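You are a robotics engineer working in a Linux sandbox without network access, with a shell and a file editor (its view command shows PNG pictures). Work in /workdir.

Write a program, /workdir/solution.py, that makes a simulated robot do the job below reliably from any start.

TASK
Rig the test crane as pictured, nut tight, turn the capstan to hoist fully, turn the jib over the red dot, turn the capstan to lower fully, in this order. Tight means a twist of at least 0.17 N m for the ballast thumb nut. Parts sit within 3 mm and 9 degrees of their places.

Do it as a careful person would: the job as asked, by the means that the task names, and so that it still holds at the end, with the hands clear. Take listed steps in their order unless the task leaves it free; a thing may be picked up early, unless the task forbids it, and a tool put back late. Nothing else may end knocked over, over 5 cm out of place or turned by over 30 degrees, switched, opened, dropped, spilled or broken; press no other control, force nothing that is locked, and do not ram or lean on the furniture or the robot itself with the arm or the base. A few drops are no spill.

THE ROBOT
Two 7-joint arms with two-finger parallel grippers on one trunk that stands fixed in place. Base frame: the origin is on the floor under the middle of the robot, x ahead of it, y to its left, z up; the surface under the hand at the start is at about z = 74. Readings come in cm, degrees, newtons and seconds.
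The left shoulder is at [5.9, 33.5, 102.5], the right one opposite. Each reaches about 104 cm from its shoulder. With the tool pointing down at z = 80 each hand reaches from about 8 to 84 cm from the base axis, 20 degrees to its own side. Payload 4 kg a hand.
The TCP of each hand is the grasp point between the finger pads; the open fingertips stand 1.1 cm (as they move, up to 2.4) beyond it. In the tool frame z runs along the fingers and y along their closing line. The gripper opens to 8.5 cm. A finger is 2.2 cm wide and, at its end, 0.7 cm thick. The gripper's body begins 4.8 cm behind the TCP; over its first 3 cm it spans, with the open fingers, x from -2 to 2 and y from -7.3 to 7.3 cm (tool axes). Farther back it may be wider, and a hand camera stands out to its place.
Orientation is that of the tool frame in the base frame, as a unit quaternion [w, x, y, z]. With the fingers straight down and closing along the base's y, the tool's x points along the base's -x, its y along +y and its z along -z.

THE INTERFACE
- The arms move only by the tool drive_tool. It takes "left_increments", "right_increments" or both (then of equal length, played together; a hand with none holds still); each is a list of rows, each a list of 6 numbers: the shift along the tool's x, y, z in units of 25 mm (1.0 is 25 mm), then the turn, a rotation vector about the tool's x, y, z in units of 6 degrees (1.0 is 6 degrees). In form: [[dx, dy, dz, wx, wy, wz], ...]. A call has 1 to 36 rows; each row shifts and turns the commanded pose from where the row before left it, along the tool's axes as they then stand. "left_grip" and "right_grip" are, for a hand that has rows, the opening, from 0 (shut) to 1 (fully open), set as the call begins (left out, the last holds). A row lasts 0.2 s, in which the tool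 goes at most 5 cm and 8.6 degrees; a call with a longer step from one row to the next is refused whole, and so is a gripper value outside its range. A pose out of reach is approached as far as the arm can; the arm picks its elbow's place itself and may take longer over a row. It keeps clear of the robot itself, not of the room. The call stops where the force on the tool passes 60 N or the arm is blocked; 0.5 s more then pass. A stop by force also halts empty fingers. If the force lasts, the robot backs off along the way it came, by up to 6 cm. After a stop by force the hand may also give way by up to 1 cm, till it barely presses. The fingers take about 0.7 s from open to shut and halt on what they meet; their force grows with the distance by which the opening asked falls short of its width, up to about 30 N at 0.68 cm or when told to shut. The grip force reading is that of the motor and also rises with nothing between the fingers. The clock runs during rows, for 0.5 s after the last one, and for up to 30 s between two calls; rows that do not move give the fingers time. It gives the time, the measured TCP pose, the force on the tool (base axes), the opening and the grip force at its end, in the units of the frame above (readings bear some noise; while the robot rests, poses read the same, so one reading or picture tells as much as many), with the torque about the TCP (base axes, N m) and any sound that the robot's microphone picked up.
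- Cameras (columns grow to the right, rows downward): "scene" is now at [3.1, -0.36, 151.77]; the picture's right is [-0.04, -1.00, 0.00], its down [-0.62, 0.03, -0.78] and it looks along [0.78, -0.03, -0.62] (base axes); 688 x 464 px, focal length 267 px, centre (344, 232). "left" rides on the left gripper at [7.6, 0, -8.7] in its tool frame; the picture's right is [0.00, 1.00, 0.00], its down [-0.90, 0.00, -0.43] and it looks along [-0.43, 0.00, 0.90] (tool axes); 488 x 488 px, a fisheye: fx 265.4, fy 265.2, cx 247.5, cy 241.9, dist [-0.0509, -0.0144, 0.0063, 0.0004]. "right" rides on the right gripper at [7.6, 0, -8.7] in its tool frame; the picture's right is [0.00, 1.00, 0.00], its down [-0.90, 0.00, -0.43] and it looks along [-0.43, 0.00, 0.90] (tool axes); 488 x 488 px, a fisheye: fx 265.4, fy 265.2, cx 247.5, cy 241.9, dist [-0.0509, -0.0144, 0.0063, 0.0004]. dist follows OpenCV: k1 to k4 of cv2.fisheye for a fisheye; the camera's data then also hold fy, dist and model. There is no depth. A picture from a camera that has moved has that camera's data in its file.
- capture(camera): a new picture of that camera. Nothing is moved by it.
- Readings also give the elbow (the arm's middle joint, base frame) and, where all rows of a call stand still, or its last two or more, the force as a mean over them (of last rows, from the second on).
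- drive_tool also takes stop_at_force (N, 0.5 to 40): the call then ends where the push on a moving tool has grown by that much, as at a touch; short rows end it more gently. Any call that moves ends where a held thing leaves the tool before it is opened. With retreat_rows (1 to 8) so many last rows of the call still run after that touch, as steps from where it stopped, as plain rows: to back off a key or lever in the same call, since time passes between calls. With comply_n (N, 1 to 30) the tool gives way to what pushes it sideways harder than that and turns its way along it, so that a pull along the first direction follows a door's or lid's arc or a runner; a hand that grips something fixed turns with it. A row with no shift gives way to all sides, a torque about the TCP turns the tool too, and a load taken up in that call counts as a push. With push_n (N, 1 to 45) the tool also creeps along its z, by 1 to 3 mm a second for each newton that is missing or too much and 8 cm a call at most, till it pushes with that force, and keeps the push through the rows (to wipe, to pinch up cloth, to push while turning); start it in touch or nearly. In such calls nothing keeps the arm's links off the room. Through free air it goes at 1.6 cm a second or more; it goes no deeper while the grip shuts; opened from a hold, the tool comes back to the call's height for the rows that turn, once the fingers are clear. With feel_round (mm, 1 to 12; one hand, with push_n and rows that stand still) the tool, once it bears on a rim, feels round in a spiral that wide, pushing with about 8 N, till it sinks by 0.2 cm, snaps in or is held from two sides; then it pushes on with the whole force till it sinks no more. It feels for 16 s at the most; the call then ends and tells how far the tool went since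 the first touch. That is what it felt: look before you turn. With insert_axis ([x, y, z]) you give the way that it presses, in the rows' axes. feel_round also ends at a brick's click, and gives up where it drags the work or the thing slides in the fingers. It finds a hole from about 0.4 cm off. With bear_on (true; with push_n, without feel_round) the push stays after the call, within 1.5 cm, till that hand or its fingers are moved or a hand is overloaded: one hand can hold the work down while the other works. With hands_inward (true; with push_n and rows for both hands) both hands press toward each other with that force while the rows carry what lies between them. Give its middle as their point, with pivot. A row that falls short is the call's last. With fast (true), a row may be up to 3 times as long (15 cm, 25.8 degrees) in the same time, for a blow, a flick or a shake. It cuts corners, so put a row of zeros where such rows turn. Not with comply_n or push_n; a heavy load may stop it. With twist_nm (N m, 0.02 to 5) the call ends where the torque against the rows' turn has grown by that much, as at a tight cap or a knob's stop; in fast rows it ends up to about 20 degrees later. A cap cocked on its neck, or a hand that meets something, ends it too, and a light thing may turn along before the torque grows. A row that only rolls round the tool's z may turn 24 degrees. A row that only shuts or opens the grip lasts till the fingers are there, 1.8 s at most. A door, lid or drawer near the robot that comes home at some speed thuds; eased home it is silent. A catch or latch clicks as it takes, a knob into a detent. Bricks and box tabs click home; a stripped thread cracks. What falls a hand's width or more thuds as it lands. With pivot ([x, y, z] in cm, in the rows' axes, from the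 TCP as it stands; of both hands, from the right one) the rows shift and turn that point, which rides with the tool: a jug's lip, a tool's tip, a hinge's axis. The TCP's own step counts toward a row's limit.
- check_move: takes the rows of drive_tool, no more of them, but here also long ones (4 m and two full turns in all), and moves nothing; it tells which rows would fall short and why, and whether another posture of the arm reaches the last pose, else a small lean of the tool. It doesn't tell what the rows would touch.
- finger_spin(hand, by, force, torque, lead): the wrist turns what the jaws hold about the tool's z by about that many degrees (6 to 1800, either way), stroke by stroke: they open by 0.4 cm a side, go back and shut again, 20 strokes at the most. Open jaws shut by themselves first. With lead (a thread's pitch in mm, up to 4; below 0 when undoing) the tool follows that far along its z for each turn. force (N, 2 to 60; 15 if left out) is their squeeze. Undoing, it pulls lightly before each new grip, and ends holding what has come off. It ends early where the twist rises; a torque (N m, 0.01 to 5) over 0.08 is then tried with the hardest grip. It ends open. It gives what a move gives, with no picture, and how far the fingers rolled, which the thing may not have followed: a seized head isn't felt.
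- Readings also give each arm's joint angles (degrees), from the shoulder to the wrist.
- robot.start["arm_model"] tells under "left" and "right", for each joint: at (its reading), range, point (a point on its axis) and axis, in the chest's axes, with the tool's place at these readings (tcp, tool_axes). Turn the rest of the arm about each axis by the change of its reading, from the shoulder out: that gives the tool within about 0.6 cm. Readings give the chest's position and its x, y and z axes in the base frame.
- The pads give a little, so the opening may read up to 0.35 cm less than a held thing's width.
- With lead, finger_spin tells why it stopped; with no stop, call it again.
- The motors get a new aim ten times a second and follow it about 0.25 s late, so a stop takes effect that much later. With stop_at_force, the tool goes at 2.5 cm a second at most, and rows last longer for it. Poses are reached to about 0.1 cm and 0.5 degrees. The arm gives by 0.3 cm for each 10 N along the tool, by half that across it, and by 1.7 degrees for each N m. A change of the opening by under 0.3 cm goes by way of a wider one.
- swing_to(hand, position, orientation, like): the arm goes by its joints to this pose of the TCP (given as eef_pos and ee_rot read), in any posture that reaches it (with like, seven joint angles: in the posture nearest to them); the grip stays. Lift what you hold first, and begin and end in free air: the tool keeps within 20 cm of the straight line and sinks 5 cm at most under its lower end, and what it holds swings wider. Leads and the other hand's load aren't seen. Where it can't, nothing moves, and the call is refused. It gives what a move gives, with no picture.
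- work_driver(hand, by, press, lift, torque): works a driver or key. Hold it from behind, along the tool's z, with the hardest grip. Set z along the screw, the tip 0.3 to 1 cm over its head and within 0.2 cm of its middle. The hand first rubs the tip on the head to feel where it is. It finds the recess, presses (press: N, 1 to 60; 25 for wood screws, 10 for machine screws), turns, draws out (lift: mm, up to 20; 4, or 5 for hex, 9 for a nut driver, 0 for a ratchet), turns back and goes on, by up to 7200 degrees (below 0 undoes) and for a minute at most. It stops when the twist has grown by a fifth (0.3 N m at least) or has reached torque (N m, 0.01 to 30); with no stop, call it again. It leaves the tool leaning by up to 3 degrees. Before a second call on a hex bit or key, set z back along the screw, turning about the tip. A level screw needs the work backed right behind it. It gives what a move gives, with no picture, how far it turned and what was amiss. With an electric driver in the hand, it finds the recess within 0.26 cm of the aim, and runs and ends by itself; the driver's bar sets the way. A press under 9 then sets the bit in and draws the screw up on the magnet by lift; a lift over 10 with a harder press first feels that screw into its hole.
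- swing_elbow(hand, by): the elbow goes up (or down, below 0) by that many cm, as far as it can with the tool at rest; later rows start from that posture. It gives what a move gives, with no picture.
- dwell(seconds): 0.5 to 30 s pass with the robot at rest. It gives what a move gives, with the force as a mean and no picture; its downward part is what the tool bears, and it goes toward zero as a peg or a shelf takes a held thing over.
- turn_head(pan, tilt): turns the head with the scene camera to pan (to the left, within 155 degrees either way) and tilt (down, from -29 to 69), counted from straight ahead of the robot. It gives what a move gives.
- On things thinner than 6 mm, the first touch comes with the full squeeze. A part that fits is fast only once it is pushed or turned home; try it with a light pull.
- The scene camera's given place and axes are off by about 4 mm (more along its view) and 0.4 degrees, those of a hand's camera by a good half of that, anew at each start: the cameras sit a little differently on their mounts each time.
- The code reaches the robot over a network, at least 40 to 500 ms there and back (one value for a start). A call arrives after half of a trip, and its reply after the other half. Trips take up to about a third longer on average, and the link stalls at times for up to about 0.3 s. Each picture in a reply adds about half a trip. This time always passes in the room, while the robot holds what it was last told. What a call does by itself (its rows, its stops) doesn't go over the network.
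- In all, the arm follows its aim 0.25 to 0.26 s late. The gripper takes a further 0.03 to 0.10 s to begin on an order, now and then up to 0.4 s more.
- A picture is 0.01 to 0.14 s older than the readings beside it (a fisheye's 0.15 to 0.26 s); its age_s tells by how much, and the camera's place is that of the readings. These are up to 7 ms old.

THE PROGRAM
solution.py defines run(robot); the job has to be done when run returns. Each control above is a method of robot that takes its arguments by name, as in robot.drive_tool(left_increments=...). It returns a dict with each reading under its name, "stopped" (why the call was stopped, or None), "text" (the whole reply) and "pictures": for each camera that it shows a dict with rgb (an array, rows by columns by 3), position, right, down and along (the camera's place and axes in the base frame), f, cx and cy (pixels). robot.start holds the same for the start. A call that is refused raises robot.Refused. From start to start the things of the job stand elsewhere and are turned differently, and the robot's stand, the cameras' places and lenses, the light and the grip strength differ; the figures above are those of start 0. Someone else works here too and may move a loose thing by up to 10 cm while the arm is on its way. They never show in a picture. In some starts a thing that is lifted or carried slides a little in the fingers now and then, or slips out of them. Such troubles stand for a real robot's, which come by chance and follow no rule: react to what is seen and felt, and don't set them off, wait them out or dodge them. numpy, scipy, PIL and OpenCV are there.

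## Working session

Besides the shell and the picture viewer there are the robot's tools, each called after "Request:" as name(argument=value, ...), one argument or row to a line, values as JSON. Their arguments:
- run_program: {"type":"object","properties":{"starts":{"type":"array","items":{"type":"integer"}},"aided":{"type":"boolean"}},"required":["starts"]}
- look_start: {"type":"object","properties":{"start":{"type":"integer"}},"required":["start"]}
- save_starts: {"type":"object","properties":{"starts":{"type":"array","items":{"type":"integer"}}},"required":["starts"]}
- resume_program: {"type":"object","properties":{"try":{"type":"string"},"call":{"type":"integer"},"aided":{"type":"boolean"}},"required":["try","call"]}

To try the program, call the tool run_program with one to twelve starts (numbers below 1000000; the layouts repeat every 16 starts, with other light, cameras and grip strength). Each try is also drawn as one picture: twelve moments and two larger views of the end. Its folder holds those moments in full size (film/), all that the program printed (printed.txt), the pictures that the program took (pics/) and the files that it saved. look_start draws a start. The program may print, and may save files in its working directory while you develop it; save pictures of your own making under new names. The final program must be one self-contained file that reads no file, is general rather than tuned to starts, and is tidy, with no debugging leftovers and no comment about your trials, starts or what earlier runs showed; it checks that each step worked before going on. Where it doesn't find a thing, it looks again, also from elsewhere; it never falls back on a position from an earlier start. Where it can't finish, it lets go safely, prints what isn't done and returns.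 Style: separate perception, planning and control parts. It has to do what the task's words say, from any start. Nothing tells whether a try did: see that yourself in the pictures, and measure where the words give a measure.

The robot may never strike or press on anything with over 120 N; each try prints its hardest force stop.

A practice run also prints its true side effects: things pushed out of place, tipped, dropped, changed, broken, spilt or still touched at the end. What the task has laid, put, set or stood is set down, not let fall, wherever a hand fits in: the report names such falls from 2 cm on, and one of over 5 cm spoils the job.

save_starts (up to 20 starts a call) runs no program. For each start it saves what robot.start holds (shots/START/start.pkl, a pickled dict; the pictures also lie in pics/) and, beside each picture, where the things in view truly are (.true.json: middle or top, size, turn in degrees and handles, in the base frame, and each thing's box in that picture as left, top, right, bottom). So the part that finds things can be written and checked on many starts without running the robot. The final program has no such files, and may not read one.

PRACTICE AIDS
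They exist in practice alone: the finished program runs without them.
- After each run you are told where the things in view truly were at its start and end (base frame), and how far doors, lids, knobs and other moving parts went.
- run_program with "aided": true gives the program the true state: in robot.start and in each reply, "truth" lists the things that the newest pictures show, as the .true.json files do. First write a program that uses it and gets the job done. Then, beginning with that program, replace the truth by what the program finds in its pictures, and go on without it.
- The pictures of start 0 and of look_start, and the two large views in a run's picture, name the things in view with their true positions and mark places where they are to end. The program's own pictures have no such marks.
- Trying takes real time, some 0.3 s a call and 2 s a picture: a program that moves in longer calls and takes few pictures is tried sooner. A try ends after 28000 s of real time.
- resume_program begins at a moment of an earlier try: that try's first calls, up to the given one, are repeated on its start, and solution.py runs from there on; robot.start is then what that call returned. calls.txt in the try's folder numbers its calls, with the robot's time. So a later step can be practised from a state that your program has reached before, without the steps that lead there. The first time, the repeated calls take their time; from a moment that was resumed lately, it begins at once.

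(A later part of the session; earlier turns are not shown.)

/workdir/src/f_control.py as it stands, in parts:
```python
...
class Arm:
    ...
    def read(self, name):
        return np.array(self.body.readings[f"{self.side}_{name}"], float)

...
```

```bash
cd /workdir && ls && ls dev && wc -l src/*.py && cat dev/t_moved.py
```

```text
build.sh
clean.py
dev
pics
runs
shots
solution.py
src
start0
tab.py
V.pkl
arm0.py
base.py
cal_core.py
cal_crane.py
cal_parts.py
cal_site.py
colstat.py
drop.py
e1.py
e2.py
e3.py
e4.py
e5.py
e6.py
e6lib.py
e7.py
ed.py
ends.py
flip.py
geo.py
hooks.py
lg.sh
lib.py
mock.py
replay.py
show.py
solution_014.py
solution_019.py
statehook.py
stats.py
store.pkl
t_cal.py
t_held.py
t_moved.py
t_relay.py
t_scan.py
t_scene.py
t_tip.py
t_tip2.py
t_tip3.py
t_world.py
tmp.py
undef.py
    94 src/a_geometry.py
   325 src/b_shapes.py
   319 src/c_vision.py
   280 src/d_world.py
   392 src/e_plan.py
   306 src/f_control.py
   514 src/g_job.py
  2230 total
from lib import *
import sys
rng=np.random.default_rng(int(sys.argv[1]))
limbs=[Limb(np.array([5.9,-33.5,102.5])),Limb(np.array([5.9,33.5,102.5]))]
BY={v:k for k,v in NAMES.items()}
def layout(n):
    T={}
    for f in glob.glob('/workdir/shots/%d/pics/*.true.json'%n)+glob.glob('/workdir/shots/%d/pics/*.true.json'%(n+16)):
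        for t in json.load(open(f))['things']: T[t['name'],tuple(np.round(t['centre']))]=t
    L=list(T.values()); piv=[t for t in L if t['name']=='jib'][0]['pivot']; c=pose(piv,turn(Z*-90))
    lf=[t for t in L if t['name']=='leaflet'][0]
    w=World(Thing(CRANE,c),Thing(DOT,c@pose((-7.4,12.85,-5.38))),Thing(BOARD,pose((piv[0]+3.5,piv[1]+32,74))),Thing(LEAFLET,pose((lf['centre'][0]+.37,lf['centre'][1],74),turn(Z*(lf['yaw']+90))))); w.doubt=0
    return w,[(BY[t['name']],t) for t in L if t['name'] in BY]
W=[layout(n) for n in range(16)]
t0=time.time()
while time.time()-t0<float(sys.argv[2]):
    n=rng.integers(16); w,P=W[n]; sh,t=P[rng.integers(len(P))]
    if t['centre'][0]<70: continue
    a=rng.uniform(-1.6,1.6); p=np.array(t['centre'])+rng.uniform(6,10)*np.array([np.cos(a),np.sin(a),0]); g=w.ground(p)[0]
    part=Thing(sh,laid(sh,turn(Z*(t['yaw']+rng.uniform(-20,20))),p+Z*10,p,g))
    if not w.lies_level(part) or any(s.contains(apply(inverse(t.pose),part.corners),.3).any() for t in [w.leaflet]+w.details() for s in t.shape.solids): continue
    w.loose=[part]; ok=None; nv=[]
    for k,l in enumerate(limbs):
        start=np.array([34,42*(2*k-1),104,0,0,0.]); eyes=[]
        for _ in range(2):
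            s=next(viewpoints(Room(w,l,[]),start,hand(1.0),part.middle,CLOSE_UP,26,eyes),None)
            if s is not None: eyes.append((tool_at(s)@NOMINAL_MOUNT)[:3,3])
        nv.append(len(eyes))
        if len(eyes)<(2 if sh is STACK else 1): continue
        room=Room(w,l,[],part); f=[f for f in FITTINGS if f.shape is sh][0]
        plan=next(relays(part,room,stages(w,part),lambda q:next_strain(q,f,limbs[0])),None)
        if plan: ok=(k,round(float(plan[0].cost),1),round(lean_of(plan[0].station))); break
    print(n,sh.name,ok,nv,np.round(part.middle,1),round(heading(part.pose[:3,0])),'leaflet frame',np.round(apply(inverse(w.leaflet.pose),part.middle)[:2]+(9.65,0),1),'reach %.0f'%min(level_distance(p,l.shoulder) for l in limbs),flush=True)
```

```bash
cd /workdir && cat src/g_job.py
```

```text
# =============================================================================
# The job: finding the crane, fetching and fitting the parts, and working the crane.
# =============================================================================

CLOSE_UP, OVERVIEW = 20, 28
SLAB_SEATED = 0.65
NUT_PITCH_MM = 1.0
NUT_TORQUES = (0.24, 0.24, 0.24, 0.21, 0.21, 0.19, 0.19)
CAPSTAN_TRAVEL, HOOK_LOWERED, HOOK_HOISTED = 300, -1.92, 5.93


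def find_fixtures(bench):
    """With both arms out of the way, find the crane, the dot, the board and the leaflet from the head."""
    for arm in (bench.left, bench.right):
        arm.rise_clear()
        arm.reset_posture()
    for pan, tilt in ((0, 48), (-12, 40), (12, 55), (-30, 48), (30, 48)):
        bench.world = find_world(bench.body.look(pan, tilt)) or bench.world
        if bench.world and bench.world.leaflet:
            return
    if not bench.world:
        raise Setback("the crane, its red dot or the parts board doesn't show")


def calibrate(bench):
    """Measure the fixtures exactly, and with them how the cameras sit on the hands."""
    world, left, right = bench.world, bench.left, bench.right
    views = []
    for yaw, distance in ((0, 30), (-90, 24), (90, 26), (160, 21)):
        views += bench.views(right, apply(world.crane.pose, (-4, 0, 4)), 2, distance, yaw=yaw)
    if len(views) < 4:
        raise Setback("the right hand can't look at the crane")
    crane = refind(world.crane, views[:1], [], 2, 2).thing
    crane, = adjust([crane], [slack(0.6, 0.01, 0.03, 1)], views, [], (8, 6, 4, 3, 2, 2), right.mount)
    if judge(crane, views, []).rim < 0.4:
        raise Setback("the crane doesn't show clearly")
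    world.crane, world.site = crane, Thing(SITE, crane.pose)
    world.dot = refind(world.dot, views, [crane], 2, 0).thing

    views = [view for yaw in (-70, 70) for view in bench.views(left, world.board.middle + Z, 2, 30, yaw=yaw)]
    if len(views) < 2:
        raise Setback("the left hand can't look at the board")
    board = refind(world.board, views[:1], [crane], 2, 2).thing
    world.board, _ = adjust([board, crane], [slack(0.6, 0.01, 0.03, 1), slack(0.03, 0.01, 0.03, 0.1)],
                            views, [], (8, 6, 4, 3, 2, 2), left.mount)
    if world.leaflet:
        foot = apply(world.leaflet.pose, (LEAFLET.bounds.low[0] - 3, 0, 3))
        match = refind(world.leaflet, bench.views(left, foot, 1, 32, 40) + views, [crane], 3, 4)
        world.leaflet = match.thing if match.rim > 0.3 else world.leaflet
    world.doubt = 0.0


def check_crane(bench, views):
    """Measure the crane again in these views; if it isn't there, find it from the head. A few views place
    its pivot less well than the many before them, so a slight shift is mostly put down to them."""
    world = bench.world
    match = refind(world.crane, views, [], 1.5, 6) if views else None
    if match and match.rim > 0.3 and match.colour > 0.6:
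        shift = match.thing.pose[:3, 3] - world.crane.pose[:3, 3]
        return world.move_crane(shifted(match.thing.pose, -0.8 * shift * (np.linalg.norm(shift) < 0.3)))
    bench.empty_hand()
    found = find_fixture(world.crane.shape, bench.body.look(0, 48), world.crane.pose[2, 3], [])
    if found and level_distance(found.middle, world.crane.middle) > 1.5:
        world.move_crane(found.pose)
    raise Setback("the crane doesn't show where it stood")


class Fetcher:
    """Finds the loose parts and brings them into the right hand."""

    def __init__(self, bench):
        self.bench, self.world = bench, bench.world
        self.last_seen, self.mistaken = self.world.board.middle, []

    def missing(self):
        """The shapes of the parts that are neither fitted nor known to lie somewhere."""
        shapes = [fitting.shape for fitting in FITTINGS[len(self.world.fitted):]]
        for part in self.world.loose:
            if part.shape in shapes:
                shapes.remove(part.shape)
        return shapes

    def arms_for(self, spot):
        """Both arms, the better one for a spot first: the right one as far as it reaches with ease."""
        arms = [self.bench.right, self.bench.left]
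        right, left = (level_distance(spot, arm.limb.shoulder) for arm in arms)
        return arms if right < max(66, left) else arms[::-1]

    def search(self, is_done, slant):
        """Look over the table, outward from where a part was last seen."""
        bench, world, views = self.bench, self.world, []
        cells, cell = search_cells(world), np.r_[self.last_seen[:2], TABLE + 1]

        def nearer_arm(spot):
            return min((bench.left, bench.right), key=lambda arm: level_distance(spot, arm.limb.shoulder))

        def note(parts):
            world.loose += [part for part in parts
                            if part and sum(level_distance(part.middle, spot) < 1.5 for spot in self.mistaken) < 2]

        while cells and not is_done():
            cell[2] = world.ground(cell + 9 * Z)[0] + 1
            for view in bench.views(nearer_arm(cell), cell, 1, OVERVIEW, slant):
                views = [view, *views[:7]]
                note(scan_colours(view, cell, 13, world, self.missing()))
                if STACK in self.missing():
                    note([find_stack(views, cell, 15, world)])
            cells.sort(key=lambda spot: level_distance(spot, self.last_seen) + 0.2 * level_distance(spot, cell)
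                       + 10 * (nearer_arm(spot) is not bench.working))
            cell = cells.pop(0)

    def find(self, shape):
        """The nearest loose part of that shape. Those not known are searched for, at last also where
        another part was seen that looks like it."""
        for slant in (26, 40, 15):
            self.search(lambda: shape not in self.missing(), slant)
            known = [part for part in self.world.loose if part.shape is shape]
            if known:
                return min(known, key=lambda part: level_distance(part.middle, self.bench.right.limb.shoulder))
            self.world.loose = [part for part in self.world.loose if part.shape not in lookalikes(shape)]
            self.mistaken = []
        raise Failure(f"the {shape.name} is nowhere to be seen")

    def inspect(self, arm, part):
        """The part as it shows from close by; None if the arm can't look at it."""
        self.last_seen = part.middle
        views = self.bench.views(arm, part.middle, 2, CLOSE_UP)
        if len(views) < (2 if part.shape is STACK else 1):
            return None
        self.world.loose.remove(part)
        seen = examine(part, views, self.world)
        if not seen:
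            self.mistaken.append(part.middle)
            raise Setback(f"the {part.shape.name} isn't where it was seen")
        self.world.loose.append(seen)
        if seen.shape is not part.shape:
            raise Setback(f"what was taken for the {part.shape.name} is the {seen.shape.name}")
        return seen

    def pick(self, arm, part, grasp, onward=()):
        """Take the part with this hold. False if the arm has no way to it, or none onward."""
        way = self.bench.way(arm, backed(grasp.station, 4), grasp.opening, [grasp.station, *onward])
        if not way:
            return False
        arm.travel(way, grasp.opening)
        self.world.loose.remove(part)
        view, others = arm.look(), self.world.fixtures() + self.world.loose
        match = judge(adjust([part], [slack(0.1, 0.03, 0.3, 1)], [view], others, (3, 2))[0], [view], others)
        if match.shown > 0.4 and (match.colour < 0.3 or match.rim < 0.2):
            raise Setback(f"the {part.shape.name} has been moved")
        arm.settle(backed(grasp.station, 3), 0.1)
        if arm.feel(grasp.station, 4.0, 0.4) and not arm.is_at(grasp.station, 0.35, 3):
            raise Setback(f"the fingers met something on their way to the {part.shape.name}")
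        miss = apply(inverse(arm.tool), grasp.station[:3]) * (1, 0, 1)
        try:
            arm.grip(Thing(part.shape, shifted(grasp.held.pose, miss)), grasp.width)
        except Setback:
            self.mistaken.append(part.middle)
            raise
        return True

    def take(self, part, fitting):
        """Take a part for its fitting, if it stands upright and the right hand can get at it."""
        arm = self.bench.right
        if part.tilt > 8 or not self.world.lies_level(part):
            return False
        holds = grasps(fitting_options(part, fitting), self.bench.room(arm, part))
        return any(self.pick(arm, part, grasp) for grasp in holds[:6])

    def relay(self, arm, part, fitting):
        """Move a part to a free spot near the right hand, standing it up on the way."""
        plans = relays(part, self.bench.room(arm, part), stages(self.world, part),
                       lambda placed: next_strain(placed, fitting, self.bench.right.limb))
        for grasp, placing in itertools.islice(plans, 24):
            onward = [offset(grasp.station, 7 * Z), *by_plumb(grasp.station, placing), offset(placing, 7 * Z), placing]
            if self.pick(arm, part, grasp, onward):
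                try:
                    for station in onward[1:-2]:
                        self.bench.go(arm, station)
                    self.bench.set_down(arm, placing)
                finally:
                    self.last_seen = arm.station[:3]
                return True
        return False

    def advance(self, fitting):
        """Take a part for its fitting, or else bring it nearer to that. True once it is in the right hand."""
        part = self.find(fitting.shape)
        for arm in self.arms_for(part.middle):
            seen = self.inspect(arm, part)
            if seen and arm is self.bench.right and self.take(seen, fitting):
                return True
            if seen and self.relay(arm, seen, fitting):
                return False
            part = seen or part
        self.bench.park()
        self.world.loose.remove(part)
        self.mistaken.append(part.middle)
        raise Setback(f"neither hand can get at the {fitting.shape.name}")

    def fetch(self, fitting):
        """Ends with the part in the right hand, held as its fitting needs it."""
        def attempt(_):
            if not any(self.advance(fitting) for _ in range(4)):
                self.bench.park()
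                raise Setback(f"the right hand can't take the {fitting.shape.name} as it stands")

        try:
            self.bench.persist(attempt, 10)
        except Setback as setback:
            raise Failure(setback) from None


def nominal_hold(fitting):
    """The part in the tool's frame when it is held just as planned, and its width between the pads."""
    frame, width = grip_frame(fitting.shape, fitting.yaw)
    return Thing(fitting.shape, inverse(frame)), width


class Fitter:
    """Puts parts on the crane with the right hand."""

    def __init__(self, bench, fetcher):
        self.bench, self.world, self.arm, self.fetcher = bench, bench.world, bench.right, fetcher
        self.may_be_on = False

    def seat(self, fitting, held):
        """The station at which a part so held is at its home."""
        return self.arm.limb.station(self.world.on_crane(fitting.part).pose @ inverse(held.pose))

    def peg_top(self, fitting):
        return self.world.on_crane(fitting.part).pose[:3, 3] + Z * (fitting.lead_in + 0.5)

    def check_hold(self, fitting, view, planned):
        """See how the part sits in the fingers; if it has slid far, it has to be taken afresh."""
        match = fit_held(planned, view, [self.world.crane])
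        view.in_front.append(Thing(planned.shape, view.carrier @ match.thing.pose))
        self.arm.held = match.thing
        slid = np.linalg.norm(match.thing.middle - planned.middle)
        tipped = angle_between(match.thing.pose[:3, 2], planned.pose[:3, 2])
        askew = self.arm.width > nominal_hold(fitting)[1] + 0.17
        if match.rim < 0.25 or slid > 0.7 or tipped > 7 or askew:
            raise Setback(f"the {planned.shape.name} has slid in the fingers")

    def line_up(self, fitting):
        """Bring the held part over its peg, by what the camera shows of both."""
        planned = self.arm.held
        views = self.bench.views(self.arm, self.peg_top(fitting), 1, CLOSE_UP + 2,
                                 yaw=self.seat(fitting, planned)[5])
        for view in views:
            self.check_hold(fitting, view, planned)
        check_crane(self.bench, views)
        self.bench.go(self.arm, offset(self.seat(fitting, self.arm.held), Z * (fitting.lead_in + 1.2)))
        self.check_hold(fitting, self.arm.look(), planned)

    def lower(self, seat, force=4.0):
        """Lower the part straight down till it bears. Gives its height over its home."""
        station = self.arm.station
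        self.arm.feel(np.r_[station[:2], seat[2] - 0.4, station[3:]], force)
        return self.arm.station[2] - seat[2]

    def slide_home(self, fitting, seat):
        """Work a slab that has found the stud down over the pins."""
        for yaw in (0, 0, 1.5, -1.5, 3, -3, 5, -5):
            self.arm.ease()
            self.arm.drive(self.arm.path([np.r_[self.arm.station[:3] + 0.25 * Z, seat[3:5], seat[5] + yaw]]))
            if self.lower(seat, 6.0) < SLAB_SEATED:
                return True
        return False

    def start_thread(self, fitting, seat):
        """Give the nut half a turn on the stud; it has caught if it then resists a light pull."""
        arm = self.arm
        axis, start = apply(arm.tool, arm.held.pose[:3, 3]), arm.station
        arm.drive([swung(start, axis, -angle) for angle in np.arange(7.5, 181, 7.5)], push_n=3)
        arm.ease()
        if arm.resists_pull(0.45):
            return True
        arm.drive(arm.path([offset(arm.station, 0.3 * Z), offset(start, 0.6 * Z)]))
        return False

    def press_home(self, fitting, seat, clicks):
        """Press the part, harder once it gives, till one more click than these is heard. One that goes down
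        in silence has to resist a pull; if it comes up, it is pressed once more where the peg has led it."""
        arm = self.arm
        for again in (False, True):
            if again:
                self.lower(seat)
            for force in (7, 12, 18):
                arm.press(force)
                if self.bench.body.clicks > clicks:
                    return True
                if arm.station[2] - seat[2] > fitting.lead_in - 0.12:
                    return False
            if arm.station[2] - seat[2] < 0.3 and arm.resists_pull(fitting.lead_in + 0.5):
                return True
        return False

    def engage(self, fitting, seat):
        """Lower the part from over its peg. True if it went on."""
        clicks = self.bench.body.clicks
        gap = self.lower(seat)
        if fitting.shape is SLAB:
            return gap < SLAB_SEATED or gap < fitting.lead_in - 0.4 and self.slide_home(fitting, seat)
        if fitting.shape is NUT:
            return gap < fitting.lead_in - 0.06 and self.start_thread(fitting, seat)
        return self.press_home(fitting, seat, clicks)

    def insert(self, fitting):
        """Feel for the peg, in small hops round where it was seen."""
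        seat = self.seat(fitting, self.arm.held)
        for hop in hops():
            over = offset(seat, hop + Z * (fitting.lead_in + 0.35))
            if self.arm.station[2] < over[2]:
                self.arm.drive(self.arm.path([np.r_[self.arm.station[:2], over[2], self.arm.station[3:]]], 1.0))
            self.arm.settle(over)
            if self.engage(fitting, seat):
                return
        raise Setback(f"the {fitting.shape.name} didn't find its peg")

    def retake(self, fitting, gap):
        """Grip a part that sits on its peg, and go on with it."""
        held, width = nominal_hold(fitting)
        seat = self.seat(fitting, held)
        self.bench.go(self.arm, offset(seat, Z * (gap + 4)), width + 1.0)
        self.arm.settle(offset(seat, Z * (gap + 3)))
        self.arm.feel(offset(seat, Z * gap))
        self.may_be_on = False
        self.arm.grip(held, width)
        self.may_be_on = True
        if fitting.shape is NUT and gap < fitting.lead_in - 0.3:
            return
        if not self.engage(fitting, seat):
            self.insert(fitting)

    def tighten(self, fitting):
        """Run the nut down with the fingers and make it tight. Fingers that slip on it are asked for less."""
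        arm, (held, _) = self.arm, nominal_hold(fitting)
        seat = self.seat(fitting, held)
        for turns, torque in zip(itertools.count(0, 2), NUT_TORQUES):
            arm.settle(offset(seat, Z * max(0, 0.4 - turns * NUT_PITCH_MM / 10)))
            if arm.spin(720, NUT_PITCH_MM, torque):
                return
        raise Setback("the thumb nut doesn't get tight")

    def gap_on_peg(self, fitting):
        """How far above its home the part is seen to sit on its peg; None if it isn't there."""
        views = self.bench.views(self.arm, self.peg_top(fitting), 2, CLOSE_UP)
        if not views:
            raise Setback("the right hand can't look at the crane")
        home = self.world.on_crane(fitting.part)
        for view in views:
            view.in_front.append(home)
        check_crane(self.bench, views)
        for view in views:
            view.in_front.remove(home)
        return gap_over_home(fitting.part, fitting.lead_in, views, self.world)

    def fit(self, fitting):
        """One attempt at a step of the rigging. If an earlier one may have left the part on its peg, it
        looks there first."""
        gap = self.gap_on_peg(fitting) if self.may_be_on else None
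        if gap is None:
            self.may_be_on = False
            self.fetcher.fetch(fitting)
            try:
                self.line_up(fitting)
                self.may_be_on = True
                self.insert(fitting)
            finally:
                self.fetcher.last_seen = self.arm.station[:3]
        else:
            self.retake(fitting, gap)
        self.arm.release(0.8)
        if fitting.shape is NUT:
            self.tighten(fitting)
        self.arm.withdraw(4.5)
        gap = self.gap_on_peg(fitting)
        if gap is None or gap > 0.3:
            raise Setback(f"the {fitting.shape.name} doesn't sit at its home")
        self.world.add_fitted(fitting.part)
        self.may_be_on = False


class Operator:
    """Works the rigged crane with the right hand."""

    def __init__(self, bench):
        self.bench, self.world, self.arm = bench, bench.world, bench.right

    def look_over(self):
        """Measure the crane and the dot again."""
        world = self.world
        views = self.bench.views(self.arm, apply(world.crane.pose, (-2, 0, 5.5)), 2, CLOSE_UP + 4)
        check_crane(self.bench, views)
        match = refind(world.dot, views, [world.crane, Thing(TRACKS, world.site.pose)], 0.6, 0)
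        if match.shown > 0.5 and match.rim > 0.5:
            world.dot = match.thing

    def hook_height(self):
        middle = apply(self.world.crane.pose, (JIB_REACH, 0, (HOOK_LOWERED + HOOK_HOISTED) / 2))
        for distance in (24, 30):
            views = self.bench.views(self.arm, middle, 2, distance, 50)
            height = hook_height(views, self.world) if views else None
            if height is not None:
                return height
        raise Setback("the hook block doesn't show")

    def come_down(self, station, opening):
        """Bring the open fingers down round something on the crane."""
        self.bench.go(self.arm, offset(station, 4 * Z), opening)
        self.arm.settle(offset(station, 2.5 * Z))
        if self.arm.feel(station, 4.0, 0.4):
            raise Setback("the fingers met the crane")
        self.arm.settle(station)

    def turn_capstan(self, sense, angle):
        """Turn the knob with a light grip, stroke by stroke, up to its stop, which is about that far off."""
        arm, knob = self.arm, FITTINGS[-1]
        held, width = nominal_hold(knob)
        middle = arm.limb.station(self.world.on_crane(knob.part).pose @ inverse(held.pose))
        middle[5] = arm.limb.easy_yaw(tool_at(middle))
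        while angle > -30:
            stroke = min(180, angle + 30)
            start = offset(middle, yaw=-sense * stroke / 2)
            self.come_down(start, width + 1.2)
            arm.set_fingers(width - 0.22)
            if arm.width < width - 0.15:
                raise Setback("the fingers missed the capstan knob")
            arm.ease()
            brisk, start = float(np.clip(angle - 20, 0, stroke)), arm.station
            stopped = brisk > 0 and arm.drive(between(start, offset(start, yaw=sense * brisk), 1, 6), twist_nm=0.15)
            if not stopped and brisk < stroke:
                stopped = arm.drive(between(arm.station, offset(start, yaw=sense * stroke), 1, 1.5), twist_nm=0.07)
            angle -= abs(arm.station[5] - start[5]) if stopped else stroke
            arm.release(1.0)
            arm.withdraw(3)
            if stopped:
                return angle < 20
        return True

    def wind(self, end):
        """Turn the capstan till the hook block is at this end of its travel. Clockwise hoists."""
        sense, at_stop = -1 if end == HOOK_HOISTED else 1, False
        for _ in range(5):
            self.look_over()
            angle = sense * (self.hook_height() - end) / (HOOK_HOISTED - HOOK_LOWERED) * CAPSTAN_TRAVEL
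            if at_stop and angle < 18:
                return
            at_stop = self.turn_capstan(sense, max(angle, 0))
        raise Setback("the hook block doesn't come to the end of its travel")

    def way_to_dot(self):
        """The angle by which the jib is seen to be short of the red dot."""
        self.look_over()
        crane = self.world.crane.pose
        return wrap(heading(self.world.dot.middle - crane[:3, 3]) - heading(crane[:3, 0]))

    def slew(self):
        """Turn the jib, by the ballast, till it stands over the red dot."""
        arm, world = self.arm, self.world
        for _ in range(4):
            angle, pivot = self.way_to_dot(), world.crane.pose[:3, 3]
            if abs(angle) < 2:
                return
            ballast, (_, width) = world.on_crane(FITTINGS[1].part), grip_frame(SLAB, 0)
            stations = [arm.limb.station(ballast.pose @ grip_frame(SLAB, yaw)[0]) for yaw in (0, 180)]
            self.come_down(min(stations, key=lambda station: arm.limb.strain(station)
                               + arm.limb.strain(swung(station, pivot, angle))), width + 1.6)
            arm.grip(Thing(SLAB, inverse(arm.tool) @ ballast.pose), width)
            arm.ease()
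            start, turns = arm.station, np.linspace(0, angle, 2 + int(abs(angle) / 3))[1:]
            arm.drive([swung(start, pivot, part) for part in turns], stop_at_force=15)
            world.move_crane(nudged(world.crane.pose, np.r_[0, 0, 0, 0, 0, arm.station[5] - start[5]]))
            arm.release(1.4)
            arm.withdraw(5)
        raise Setback("the jib doesn't come over the red dot")


def job(bench):
    """Do the job; gives the name of each step before it is begun."""
    yield "finding the crane"
    bench.persist(lambda _: find_fixtures(bench), 2)
    bench.persist(lambda _: calibrate(bench), 3)
    fetcher = Fetcher(bench)
    bench.persist(lambda _: fetcher.search(lambda: not fetcher.missing(), 26), 3)
    fitter = Fitter(bench, fetcher)
    for fitting in FITTINGS:
        yield f"fitting the {fitting.shape.name}"
        bench.persist(lambda _: fitter.fit(fitting), 8)
    operator = Operator(bench)
    for _ in range(3):
        yield "hoisting"
        bench.persist(lambda _: operator.wind(HOOK_HOISTED), 3)
        yield "turning the jib"
        bench.persist(lambda _: operator.slew(), 3)
        yield "lowering"
        bench.persist(lambda _: operator.wind(HOOK_LOWERED), 3)
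        if abs(bench.persist(lambda _: operator.way_to_dot(), 3)) < 5:
            return
    raise Failure("the jib doesn't stay over the red dot")


def run(robot):
    bench, step = Bench(robot), None
    try:
        for step in job(bench):
            print(f"Now {step}.")
        print("The crane is rigged and tested.")
    except (Setback, Failure) as trouble:
        print(f"Not done: {step} and all after it, since {trouble}.")
    bench.retire()
```

```bash
cd /workdir && cat src/f_control.py
```

```text
# =============================================================================
# Control: the robot's moves, each checked against its readings.
# =============================================================================

GIVE = np.array([0.015, 0.015, 0.03])
USUAL_POSTURES = {"left": [-5, 20, -30, 83, 9, 80, 0], "right": [-5, 19, -40, 84, 12, 80, 0]}


class Setback(Exception):
    """A step went wrong in a way that another attempt may mend."""


class Failure(Exception):
    """A step can't be done."""


class Body:
    """The robot and its latest readings. clicks counts the parts heard to snap home."""

    def __init__(self, robot):
        self.robot, self.readings, self.clicks = robot, robot.start, 0

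    def call(self, control, **arguments):
        try:
            reply = getattr(self.robot, control)(**arguments)
        except self.robot.Refused as refusal:
            raise Setback(f"{control} was refused ({refusal})") from None
        self.readings = {**self.readings, **reply}
        self.clicks += any(line.startswith("heard") and ("snap" in line or "click" in line)
                           for line in reply["text"].splitlines())
        return reply

    def look(self, pan, tilt):
        self.call("turn_head", pan=pan, tilt=tilt)
        self.call("dwell", seconds=0.5)
        picture = self.call("capture", camera="scene")["pictures"]["scene"]
        axes = Rotation.from_matrix(np.transpose([picture["right"], picture["down"], picture["along"]]))
        return View(picture, pose(picture["position"], axes.as_matrix()), Mount(np.eye(4)))


class Arm:
    """One arm. held is the part in its fingers, posed in the tool's frame; yaw keeps count of whole turns."""

    def __init__(self, body, side):
        self.body, self.side, self.mount = body, side, Mount(NOMINAL_MOUNT)
        self.held, self.held_width = None, 0.0
        model = body.readings["arm_model"][side]
        self.limb = Limb(np.add(body.readings["chest position"], model["point"][1]))
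        self.roll_sense = -np.sign(np.dot(model["axis"][6], model["tool_axes"][2]))
        self.park = np.array([34, 42 * np.sign(self.limb.shoulder[1]), TABLE + 30, 0, 0, 0], float)
        self.yaw = self.wrist_yaw()

    def read(self, name):
        return np.array(self.body.readings[f"{self.side}_{name}"], float)

    @property
    def tool(self):
        return pose(self.read("eef_pos"), Rotation.from_quat(np.roll(self.read("ee_rot"), -1)).as_matrix())

    @property
    def station(self):
        return station_of(self.tool, self.yaw)

    @property
    def width(self):
        return float(self.read("gripper_width").clip(0, FULL_OPENING))

    @property
    def is_contorted(self):
        return np.abs(self.read("joint angles") - USUAL_POSTURES[self.side])[:6].max() > 95

    def wrist_yaw(self):
        """The tool's yaw, roughly, as the last joint tells it."""
        return self.limb.easy_yaw(self.tool) + self.roll_sense * self.read("joint angles")[6]

    def path(self, waypoints, step=4.5, swing=8.0, pause=True):
        """Stations through the waypoints; with a pause at each, so that no corner is cut."""
        stations = [self.station]
        for waypoint in waypoints:
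            if np.abs(waypoint - stations[-1]).max() > 0.01:
                stations += between(stations[-1], waypoint, step, swing) + [waypoint] * pause
        return stations[1:] or stations

    def rows(self, stations):
        changes = (inverse(a) @ b for a, b in itertools.pairwise([self.tool, *map(tool_at, stations)]))
        return [np.r_[change[:3, 3] / 2.5, rotvec_of(change) / 6].round(5).tolist() for change in changes]

    def can_follow(self, waypoints):
        rows = self.rows(self.path(waypoints, 20, 40, pause=False))
        try:
            return "every row is in reach" in self.body.call("check_move", **{f"{self.side}_increments": rows})["text"]
        except Setback:
            return False

    def drive(self, stations, opening=None, **options):
        """Go through the stations. True if a touch or twist that the options wait for ended the move."""
        rows = self.rows(stations)
        if opening is not None:
            options[f"{self.side}_grip"] = float(np.clip(opening / FULL_OPENING, 0, 1))
        for first in range(0, len(rows), 36):
            halfway = (self.station[5] + stations[:first + 36][-1][5]) / 2
            stopped = self.body.call("drive_tool", **{f"{self.side}_increments": rows[first:first + 36]},
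                                     **options)["stopped"]
            self.yaw = station_of(self.tool, halfway)[5]
            lost = "left the tool" in (stopped or "")
            if self.held and (lost or self.width < self.held_width - 0.7):
                name, self.held = self.held.shape.name, None
                raise Setback(f"the {name} slipped out of the {self.side} hand")
            if lost:
                return False
            if stopped and ("stop_at_force" in options or "twist_nm" in options):
                return True
            if stopped:
                raise Setback(f"the {self.side} arm was stopped ({stopped})")
        return False

    def is_at(self, station, distance, angle):
        error = difference(tool_at(station), self.tool)
        return np.linalg.norm(error[:3]) < distance and np.linalg.norm(error[3:]) < angle

    def travel(self, way, opening=None):
        """Follow a route. Its way down starts afresh from where the tool has really come to."""
        for leg in (way[:-1], way[-1:]):
            if opening is not None or not self.is_at(leg[-1], 0.2, 1) or len(leg) > 1:
                self.drive(self.path(leg), opening)
            if not self.is_at(leg[-1], 2, 5):
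                raise Setback(f"the {self.side} hand fell short of its aim")
            opening = None

    def settle(self, station, tolerance=0.05):
        """Go to a station close by, and trim the pose till it is exact across the tool."""
        self.drive(self.path([station]))
        for _ in range(3):
            error = station - self.station
            if np.hypot(*error[:2]) < tolerance and np.abs(error[3:]).max() < 0.6:
                break
            self.drive([self.station + 0.6 * error])

    def feel(self, station, force=4.0, step=0.2):
        """Go slowly toward a station. True if the tool touched something on the way."""
        return self.drive(self.path([station], step, 3, pause=False), stop_at_force=force)

    def ease(self):
        """Give way to what pushes the tool, till next to no force is left."""
        self.drive([offset(self.station, GIVE * self.read("contact_force"))])

    def press(self, force):
        self.drive([self.station] * 4, push_n=force)
        self.ease()

    def resists_pull(self, lift):
        """Pull lightly at the held part. If it is loose it comes up by the lift."""
        return self.feel(offset(self.station, lift * Z), 3.0, 0.1)

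    def set_fingers(self, opening):
        self.drive([self.station], opening)

    def grip(self, held, width):
        self.set_fingers(0)
        if abs(self.width - width) > 0.45:
            self.set_fingers(width + 1.5)
            raise Setback(f"the {self.side} hand didn't get a proper hold of the {held.shape.name}")
        self.held, self.held_width = held, self.width

    def release(self, spare):
        self.held = None
        self.set_fingers(self.width + spare)

    def withdraw(self, distance):
        self.drive(self.path([backed(self.station, distance)], 2.0))

    def spin(self, angle, pitch, torque):
        """Screw on what is between the jaws. True once it bears the torque."""
        reply = self.body.call("finger_spin", hand=self.side, by=angle, lead=pitch, torque=torque)
        self.yaw = self.wrist_yaw()
        return "torque asked for" in reply["text"]

    def look(self):
        picture = self.body.call("capture", camera=self.side)["pictures"][self.side]
        return View(picture, self.tool, self.mount, self.width)

    def rise_clear(self):
        """From a pose high over the table: up, and back toward the trunk, before anything is known."""
        high = offset(self.station, Z * max(0, TABLE + 35 - self.station[2]))
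        self.drive(self.path([high, np.r_[self.park[:2], high[2], self.park[3:]]]))

    def swing(self, station):
        """Go by the joints to a station, in the usual posture. False if there is no way."""
        orientation = np.roll(Rotation.from_matrix(tool_at(station)[:3, :3]).as_quat(), 1)
        try:
            self.body.call("swing_to", hand=self.side, position=station[:3].tolist(),
                           orientation=orientation.tolist(), like=USUAL_POSTURES[self.side])
        except Setback:
            return False
        self.yaw = self.wrist_yaw()
        return True

    def reset_posture(self):
        """At the parking pose, bring the arm into the usual posture. A longer swing leaves it more room."""
        outward = np.sign(self.park[1])
        for up, ahead, aside in itertools.product((0, 12, 24), (0, 10), (0, 12)):
            if self.swing(offset(self.park, (ahead, outward * aside, up))):
                return


class Bench:
    """Both arms at the table: moves that keep clear of all that is known. One arm works at a time."""

    def __init__(self, robot):
        self.body = Body(robot)
        self.left, self.right = Arm(self.body, "left"), Arm(self.body, "right")
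        self.world, self.working = None, None

    def room(self, arm, without=None):
        other = self.left if arm is self.right else self.right
        return Room(self.world, arm.limb, [Thing(thing.shape, other.tool) for thing in hand(other.width)], without)

    def use(self, arm):
        if self.working is not arm:
            self.park()
        self.working = arm

    def park(self):
        arm = self.working
        if arm:
            self.go(arm, arm.park)
            self.working = None
            arm.reset_posture()

    def way(self, arm, goal, opening=None, onward=()):
        """A free way to the goal that the arm can follow, as well as the waypoints after it; or None."""
        self.use(arm)
        opening = opening or arm.width
        load = hand(arm.width, opening, held=arm.held)
        ways = self.room(arm).routes(arm.station, goal, load, hand(opening))
        return next((way for way in ways if way and arm.can_follow([*way, *onward])), None)

    def go(self, arm, goal, opening=None):
        way = self.way(arm, goal, opening)
        if not way:
            raise Setback(f"the {arm.side} hand has no free way to its aim")
        arm.travel(way, opening)

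    def views(self, arm, target, count, distance, slant=26, yaw=None):
        """Up to so many pictures of a target, from different sides."""
        if arm is self.working and arm.is_contorted and not arm.held:
            self.park()
        self.use(arm)
        opening, views = None if arm.held else 1.0, []
        for _ in range(count):
            stations = viewpoints(self.room(arm), arm.station, hand(opening or arm.width, held=arm.held),
                                  target, distance, slant, [view.eye for view in views], yaw)
            way = next(filter(None, (self.way(arm, station, opening) for station in itertools.islice(stations, 8))),
                       None)
            if not way:
                break
            arm.travel(way, opening)
            views.append(arm.look())
        return views

    def set_down(self, arm, station):
        """Lower the held part at a station till the table bears it, and let go."""
        self.go(arm, offset(station, 2.5 * Z))
        if not arm.feel(offset(station, -1.5 * Z), 3.0):
            raise Setback(f"the {arm.held.shape.name} didn't meet the table")
        self.world.loose.append(Thing(arm.held.shape, arm.tool @ arm.held.pose))
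        arm.release(1.5)
        arm.withdraw(4.5)

    def empty_hand(self):
        """Lift the working hand clear. A part that is fast stays where it is; one that isn't is set down."""
        arm = self.working
        if not arm:
            return
        if arm.held and arm.feel(offset(arm.station, 1.2 * Z), 5.0):
            arm.release(0.8)
        if not arm.held:
            arm.withdraw(3)
            return
        for station in ways_to_let_go(arm.held, arm.width, self.room(arm), arm.station):
            if self.way(arm, offset(station, 2.5 * Z), onward=[station]):
                return self.set_down(arm, station)
        raise Setback(f"there is no place to set the {arm.held.shape.name} down")

    def persist(self, step, attempts):
        """Run a step, given the attempt's number, till it meets no setback."""
        for attempt in range(attempts):
            try:
                if attempt:
                    self.empty_hand()
                return step(attempt)
            except Setback as setback:
                print(f"Setback: {setback}.")
                if attempt == attempts - 1:
                    raise

    def retire(self):
        """Let go of what is still held, and bring the hand clear of the work."""
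        try:
            if self.working and self.working.held:
                self.persist(lambda attempt: attempt or self.empty_hand(), 3)
            self.persist(lambda _: self.park(), 3)
        except Setback:
            print("A hand could not be brought clear.")
```

```bash
cd /workdir && export OMP_NUM_THREADS=1 OPENBLAS_NUM_THREADS=1 && python3 - <<'E'
import re
s=open('dev/t_moved.py').read()
s=s.replace("lf=[t for t in L if t['name']=='leaflet'][0]","lf=([t for t in L if t['name']=='leaflet']+[{'centre':(piv[0]+31,piv[1]+16,74),'yaw':-90}])[0]")
open('dev/t_moved.py','w').write(s)
E
(timeout 200 python3 dev/t_moved.py 1 150 > /tmp/moved1.txt 2>&1 &); timeout 300 python3 dev/mock.py 3 2>&1 | tail -30; sleep 60; cat /tmp/moved1.txt
```

```text
8 parts
0 Now finding the crane.
57 Now fitting the ballast slab.
111 Now fitting the ballast slab.
165 Now fitting the ballast slab.
221 Now fitting the thumb nut.
283 Now fitting the engine hood.
312 Now fitting the exhaust stack.
370 Now fitting the cab.
430 Now fitting the capstan knob.
489 Now hoisting.
548 Now turning the jib.
579 Now lowering.
644 The crane is rigged and tested.
647 calls 618 pics 116 cpu 47
over 0
13 ballast slab (1, 2.3, 30) [0, 2] [91.1 42.1 74.6] -62 leaflet frame [ 6.8 38.6] reach 86
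8 ballast slab (0, 5.8, 60) [2] [76.4 33.7 74.6] -145 leaflet frame [-2.9 30.2] reach 70
1 capstan knob (0, 2.6, 40) [2] [75.5 22.  75.5] -80 leaflet frame [-8.7 18.5] reach 71
10 engine hood (1, 0.6, 20) [2, 2] [83.7 29.6 75.6] -64 leaflet frame [-0.5 31.1] reach 78
13 ballast slab (1, 1.0, 20) [2, 2] [82.8 34.7 74.6] -112 leaflet frame [-1.4 31.2] reach 77
10 cab (1, 0.2, 20) [2, 2] [79.1 39.6 76. ] -43 leaflet frame [-5.1 41.1] reach 73
7 capstan knob (1, 0.8, 20) [2, 2] [84.1 33.1 74.9] -159 leaflet frame [-0.1 29.6] reach 78
10 cab (0, 3.4, 50) [2] [81.9 24.8 76. ] -51 leaflet frame [-2.3 26.3] reach 77
8 thumb nut (0, 2.3, 40) [2] [72.2 28.1 75.4] -35 leaflet frame [-7.  24.6] reach 67
9 ballast slab (1, 0.8, 20) [2, 2] [82.1 27.7 74.6] -1 leaflet frame [ 2.9 29.2] reach 76
2 ballast slab (1, 1.0, 10) [2, 2] [81.1 34.5 74.6] 175 leaflet frame [-3.2 31. ] reach 75
11 ballast slab (1, 3.5, 50) [0, 2] [95.8 19.7 74.6] 141 leaflet frame [11.6 31.2] reach 91
1 thumb nut (0, 5.2, 60) [2] [75.1 34.1 74.8] 19 leaflet frame [-9.2 30.6] reach 69
1 capstan knob (0, 2.9, 40) [2] [81.5 10.9 74.9] -68 leaflet frame [-2.7  7.4] reach 79
12 ballast slab (1, 0.4, 10) [2, 2] [77.4 35.3 74.6] -17 leaflet frame [-1.9 31.8] reach 71
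1 cab (1, 0.2, 20) [2, 2] [80.  25.9 76. ] -93 leaflet frame [-4.2 22.4] reach 74
8 ballast slab (1, 1.6, 20) [2, 2] [80.6 25.4 74.6] -156 leaflet frame [ 1.4 21.9] reach 75
10 cab (1, 0.4, 30) [2, 2] [84.  28.5 76. ] -39 leaflet frame [-0.2 30. ] reach 78
5 thumb nut (1, 1.0, 30) [2, 2] [88.4 26.8 74.8] -27 leaflet frame [ 4.1 33.3] reach 83
7 ballast slab (1, 3.5, 50) [0, 2] [87.7 31.2 74.6] 99 leaflet frame [ 3.5 27.7] reach 82
2 exhaust stack (1, 0.7, 30) [1, 2] [88.6 29.6 75.9] 21 leaflet frame [ 4.4 26.1] reach 83
13 engine hood (0, 3.5, 60) [2] [71.3 33.3 75.6] -162 leaflet frame [-12.9  29.8] reach 65
0 ballast slab (0, 2.1, 30) [2] [73.7 17.3 75.2] -76 leaflet frame [-10.5  18.8] reach 70
5 thumb nut (1, 0.4, 20) [0, 2] [83.4 36.5 74.8] -15 leaflet frame [-0.9 43. ] reach 78
10 cab (1, 0.3, 10) [2, 2] [77.3 38.2 76. ] -49 leaflet frame [-6.9 39.7] reach 72
2 ballast slab (1, 1.1, 20) [0, 2] [83.6 42.5 74.6] 173 leaflet frame [-0.6 39. ] reach 78
2 ballast slab None [1, 2] [78.5 33.6 74.6] 179 leaflet frame [-5.7 30.1] reach 73
7 ballast slab (1, 1.0, 20) [0, 2] [84.  38.8 74.6] 93 leaflet frame [-0.2 35.3] reach 78
15 ballast slab (1, 0.7, 10) [2, 2] [79.  38.9 74.6] -108 leaflet frame [-0.2 35.4] reach 73
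7 capstan knob (1, 1.5, 30) [2, 2] [86.8 29.3 74.9] -178 leaflet frame [ 2.6 25.8] reach 81
5 thumb nut (1, 1.5, 30) [0, 2] [91.9 29.1 74.8] -29 leaflet frame [ 7.7 35.6] reach 86
9 ballast slab None [2, 2] [83.  21.6 74.6] -5 leaflet frame [ 3.8 23.1] reach 78
8 thumb nut (1, 0.0, 10) [2, 2] [73.5 43.6 74.8] -29 leaflet frame [-5.7 40.1] reach 68
2 ballast slab (1, 1.2, 10) [2, 2] [77.8 33.5 74.6] 168 leaflet frame [-6.4 30. ] reach 72
2 ballast slab (1, 0.9, 20) [0, 2] [83.1 34.8 74.6] -166 leaflet frame [-1.1 31.3] reach 77
13 ballast slab (1, 1.2, 20) [0, 2] [84.2 36.8 74.6] -108 leaflet frame [-0.  33.3] reach 78
5 thumb nut (1, 1.3, 30) [1, 2] [89.1 27.6 74.8] -16 leaflet frame [ 4.9 34.1] reach 83
15 capstan knob (1, 1.1, 10) [2, 2] [79.8 27.4 74.9] -2 leaflet frame [ 0.6 23.9] reach 74
7 thumb nut None [0, 0] [87.7  5.5 74.8] 73 leaflet frame [3.5 2. ] reach 86
2 ballast slab (1, 1.0, 10) [0, 2] [79.9 45.7 74.6] -165 leaflet frame [-4.3 42.2] reach 75
6 exhaust stack (0, 0.9, 30) [2] [78.1  3.3 75.9] 105 leaflet frame [-1.1  9.8] reach 78
7 ballast slab None [0, 2] [88.8 28.9 74.6] 96 leaflet frame [ 4.6 25.4] reach 83
0 engine hood (1, 0.2, 20) [2, 2] [80.  29.9 75.6] -18 leaflet frame [-4.3 31.4] reach 74
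6 exhaust stack (0, 0.6, 30) [2] [78.2  6.2 75.9] 114 leaflet frame [-1.1 12.7] reach 77
5 capstan knob (0, 1.1, 20) [2] [76.1  4.4 75.5] 17 leaflet frame [-8.1 10.9] reach 76
1 capstan knob (0, 1.7, 30) [2] [81.1  7.  74.9] -63 leaflet frame [-3.1  3.5] reach 80
1 cab (1, 0.1, 10) [2, 2] [77.7 34.8 76. ] -86 leaflet frame [-6.6 31.3] reach 72
13 engine hood (1, 0.2, 20) [2, 2] [79.4 36.  75.6] 179 leaflet frame [-4.8 32.5] reach 74
7 ballast slab (1, 1.9, 30) [0, 2] [87.8 36.4 74.6] 126 leaflet frame [ 3.6 32.9] reach 82
2 cab (0, 1.6, 40) [2] [80.6  9.4 76. ] -8 leaflet frame [-3.6  5.9] reach 78
5 capstan knob (0, 2.0, 30) [2] [76.3 17.2 75.5] 21 leaflet frame [-7.9 23.7] reach 72
3 exhaust stack (1, 0.5, 20) [2, 2] [84.6 31.1 75.9] 28 leaflet frame [ 0.4 32.6] reach 79
15 capstan knob (0, 4.5, 60) [2] [77.2 32.  74.9] 24 leaflet frame [-2.  28.5] reach 71
0 ballast slab (1, 0.5, 0) [2, 2] [74.2 30.2 74.6] -92 leaflet frame [-10.   31.7] reach 68
8 thumb nut (0, 4.3, 50) [2] [76.9 28.9 74.8] -17 leaflet frame [-2.4 25.4] reach 71
8 ballast slab (1, 0.3, 10) [2, 2] [75.2 37.5 74.6] -139 leaflet frame [-4.1 34. ] reach 69
5 capstan knob (0, 4.4, 50) [2] [83.2 17.3 74.9] 24 leaflet frame [-1.1 23.8] reach 79
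6 capstan knob None [0, 0] [83.4  0.8 74.9] 170 leaflet frame [4.2 7.3] reach 84
11 ballast slab (1, 3.4, 50) [2, 2] [91.8 21.2 74.6] 124 leaflet frame [ 7.6 32.7] reach 87
15 ballast slab (1, 0.5, 10) [0, 2] [77.7 42.9 74.6] -100 leaflet frame [-1.6 39.4] reach 72
1 capstan knob (0, 2.9, 40) [2] [76.2 21.3 75.5] -82 leaflet frame [-8.  17.8] reach 71
2 ballast slab (1, 1.5, 20) [0, 2] [86.3 41.  74.6] 179 leaflet frame [ 2.1 37.5] reach 81
0 engine hood (1, 0.2, 20) [2, 2] [81.1 29.4 75.6] -2 leaflet frame [-3.1 30.9] reach 75
1 cab (1, 0.0, 0) [2, 2] [70.5 37.2 76. ] -106 leaflet frame [-13.7  33.7] reach 65
10 engine hood (1, 0.4, 30) [2, 2] [84.7 32.6 75.6] -58 leaflet frame [ 0.5 34.1] reach 79
1 ballast slab (1, 1.0, 20) [2, 2] [82.6 24.5 74.6] 153 leaflet frame [-1.6 21. ] reach 77
```

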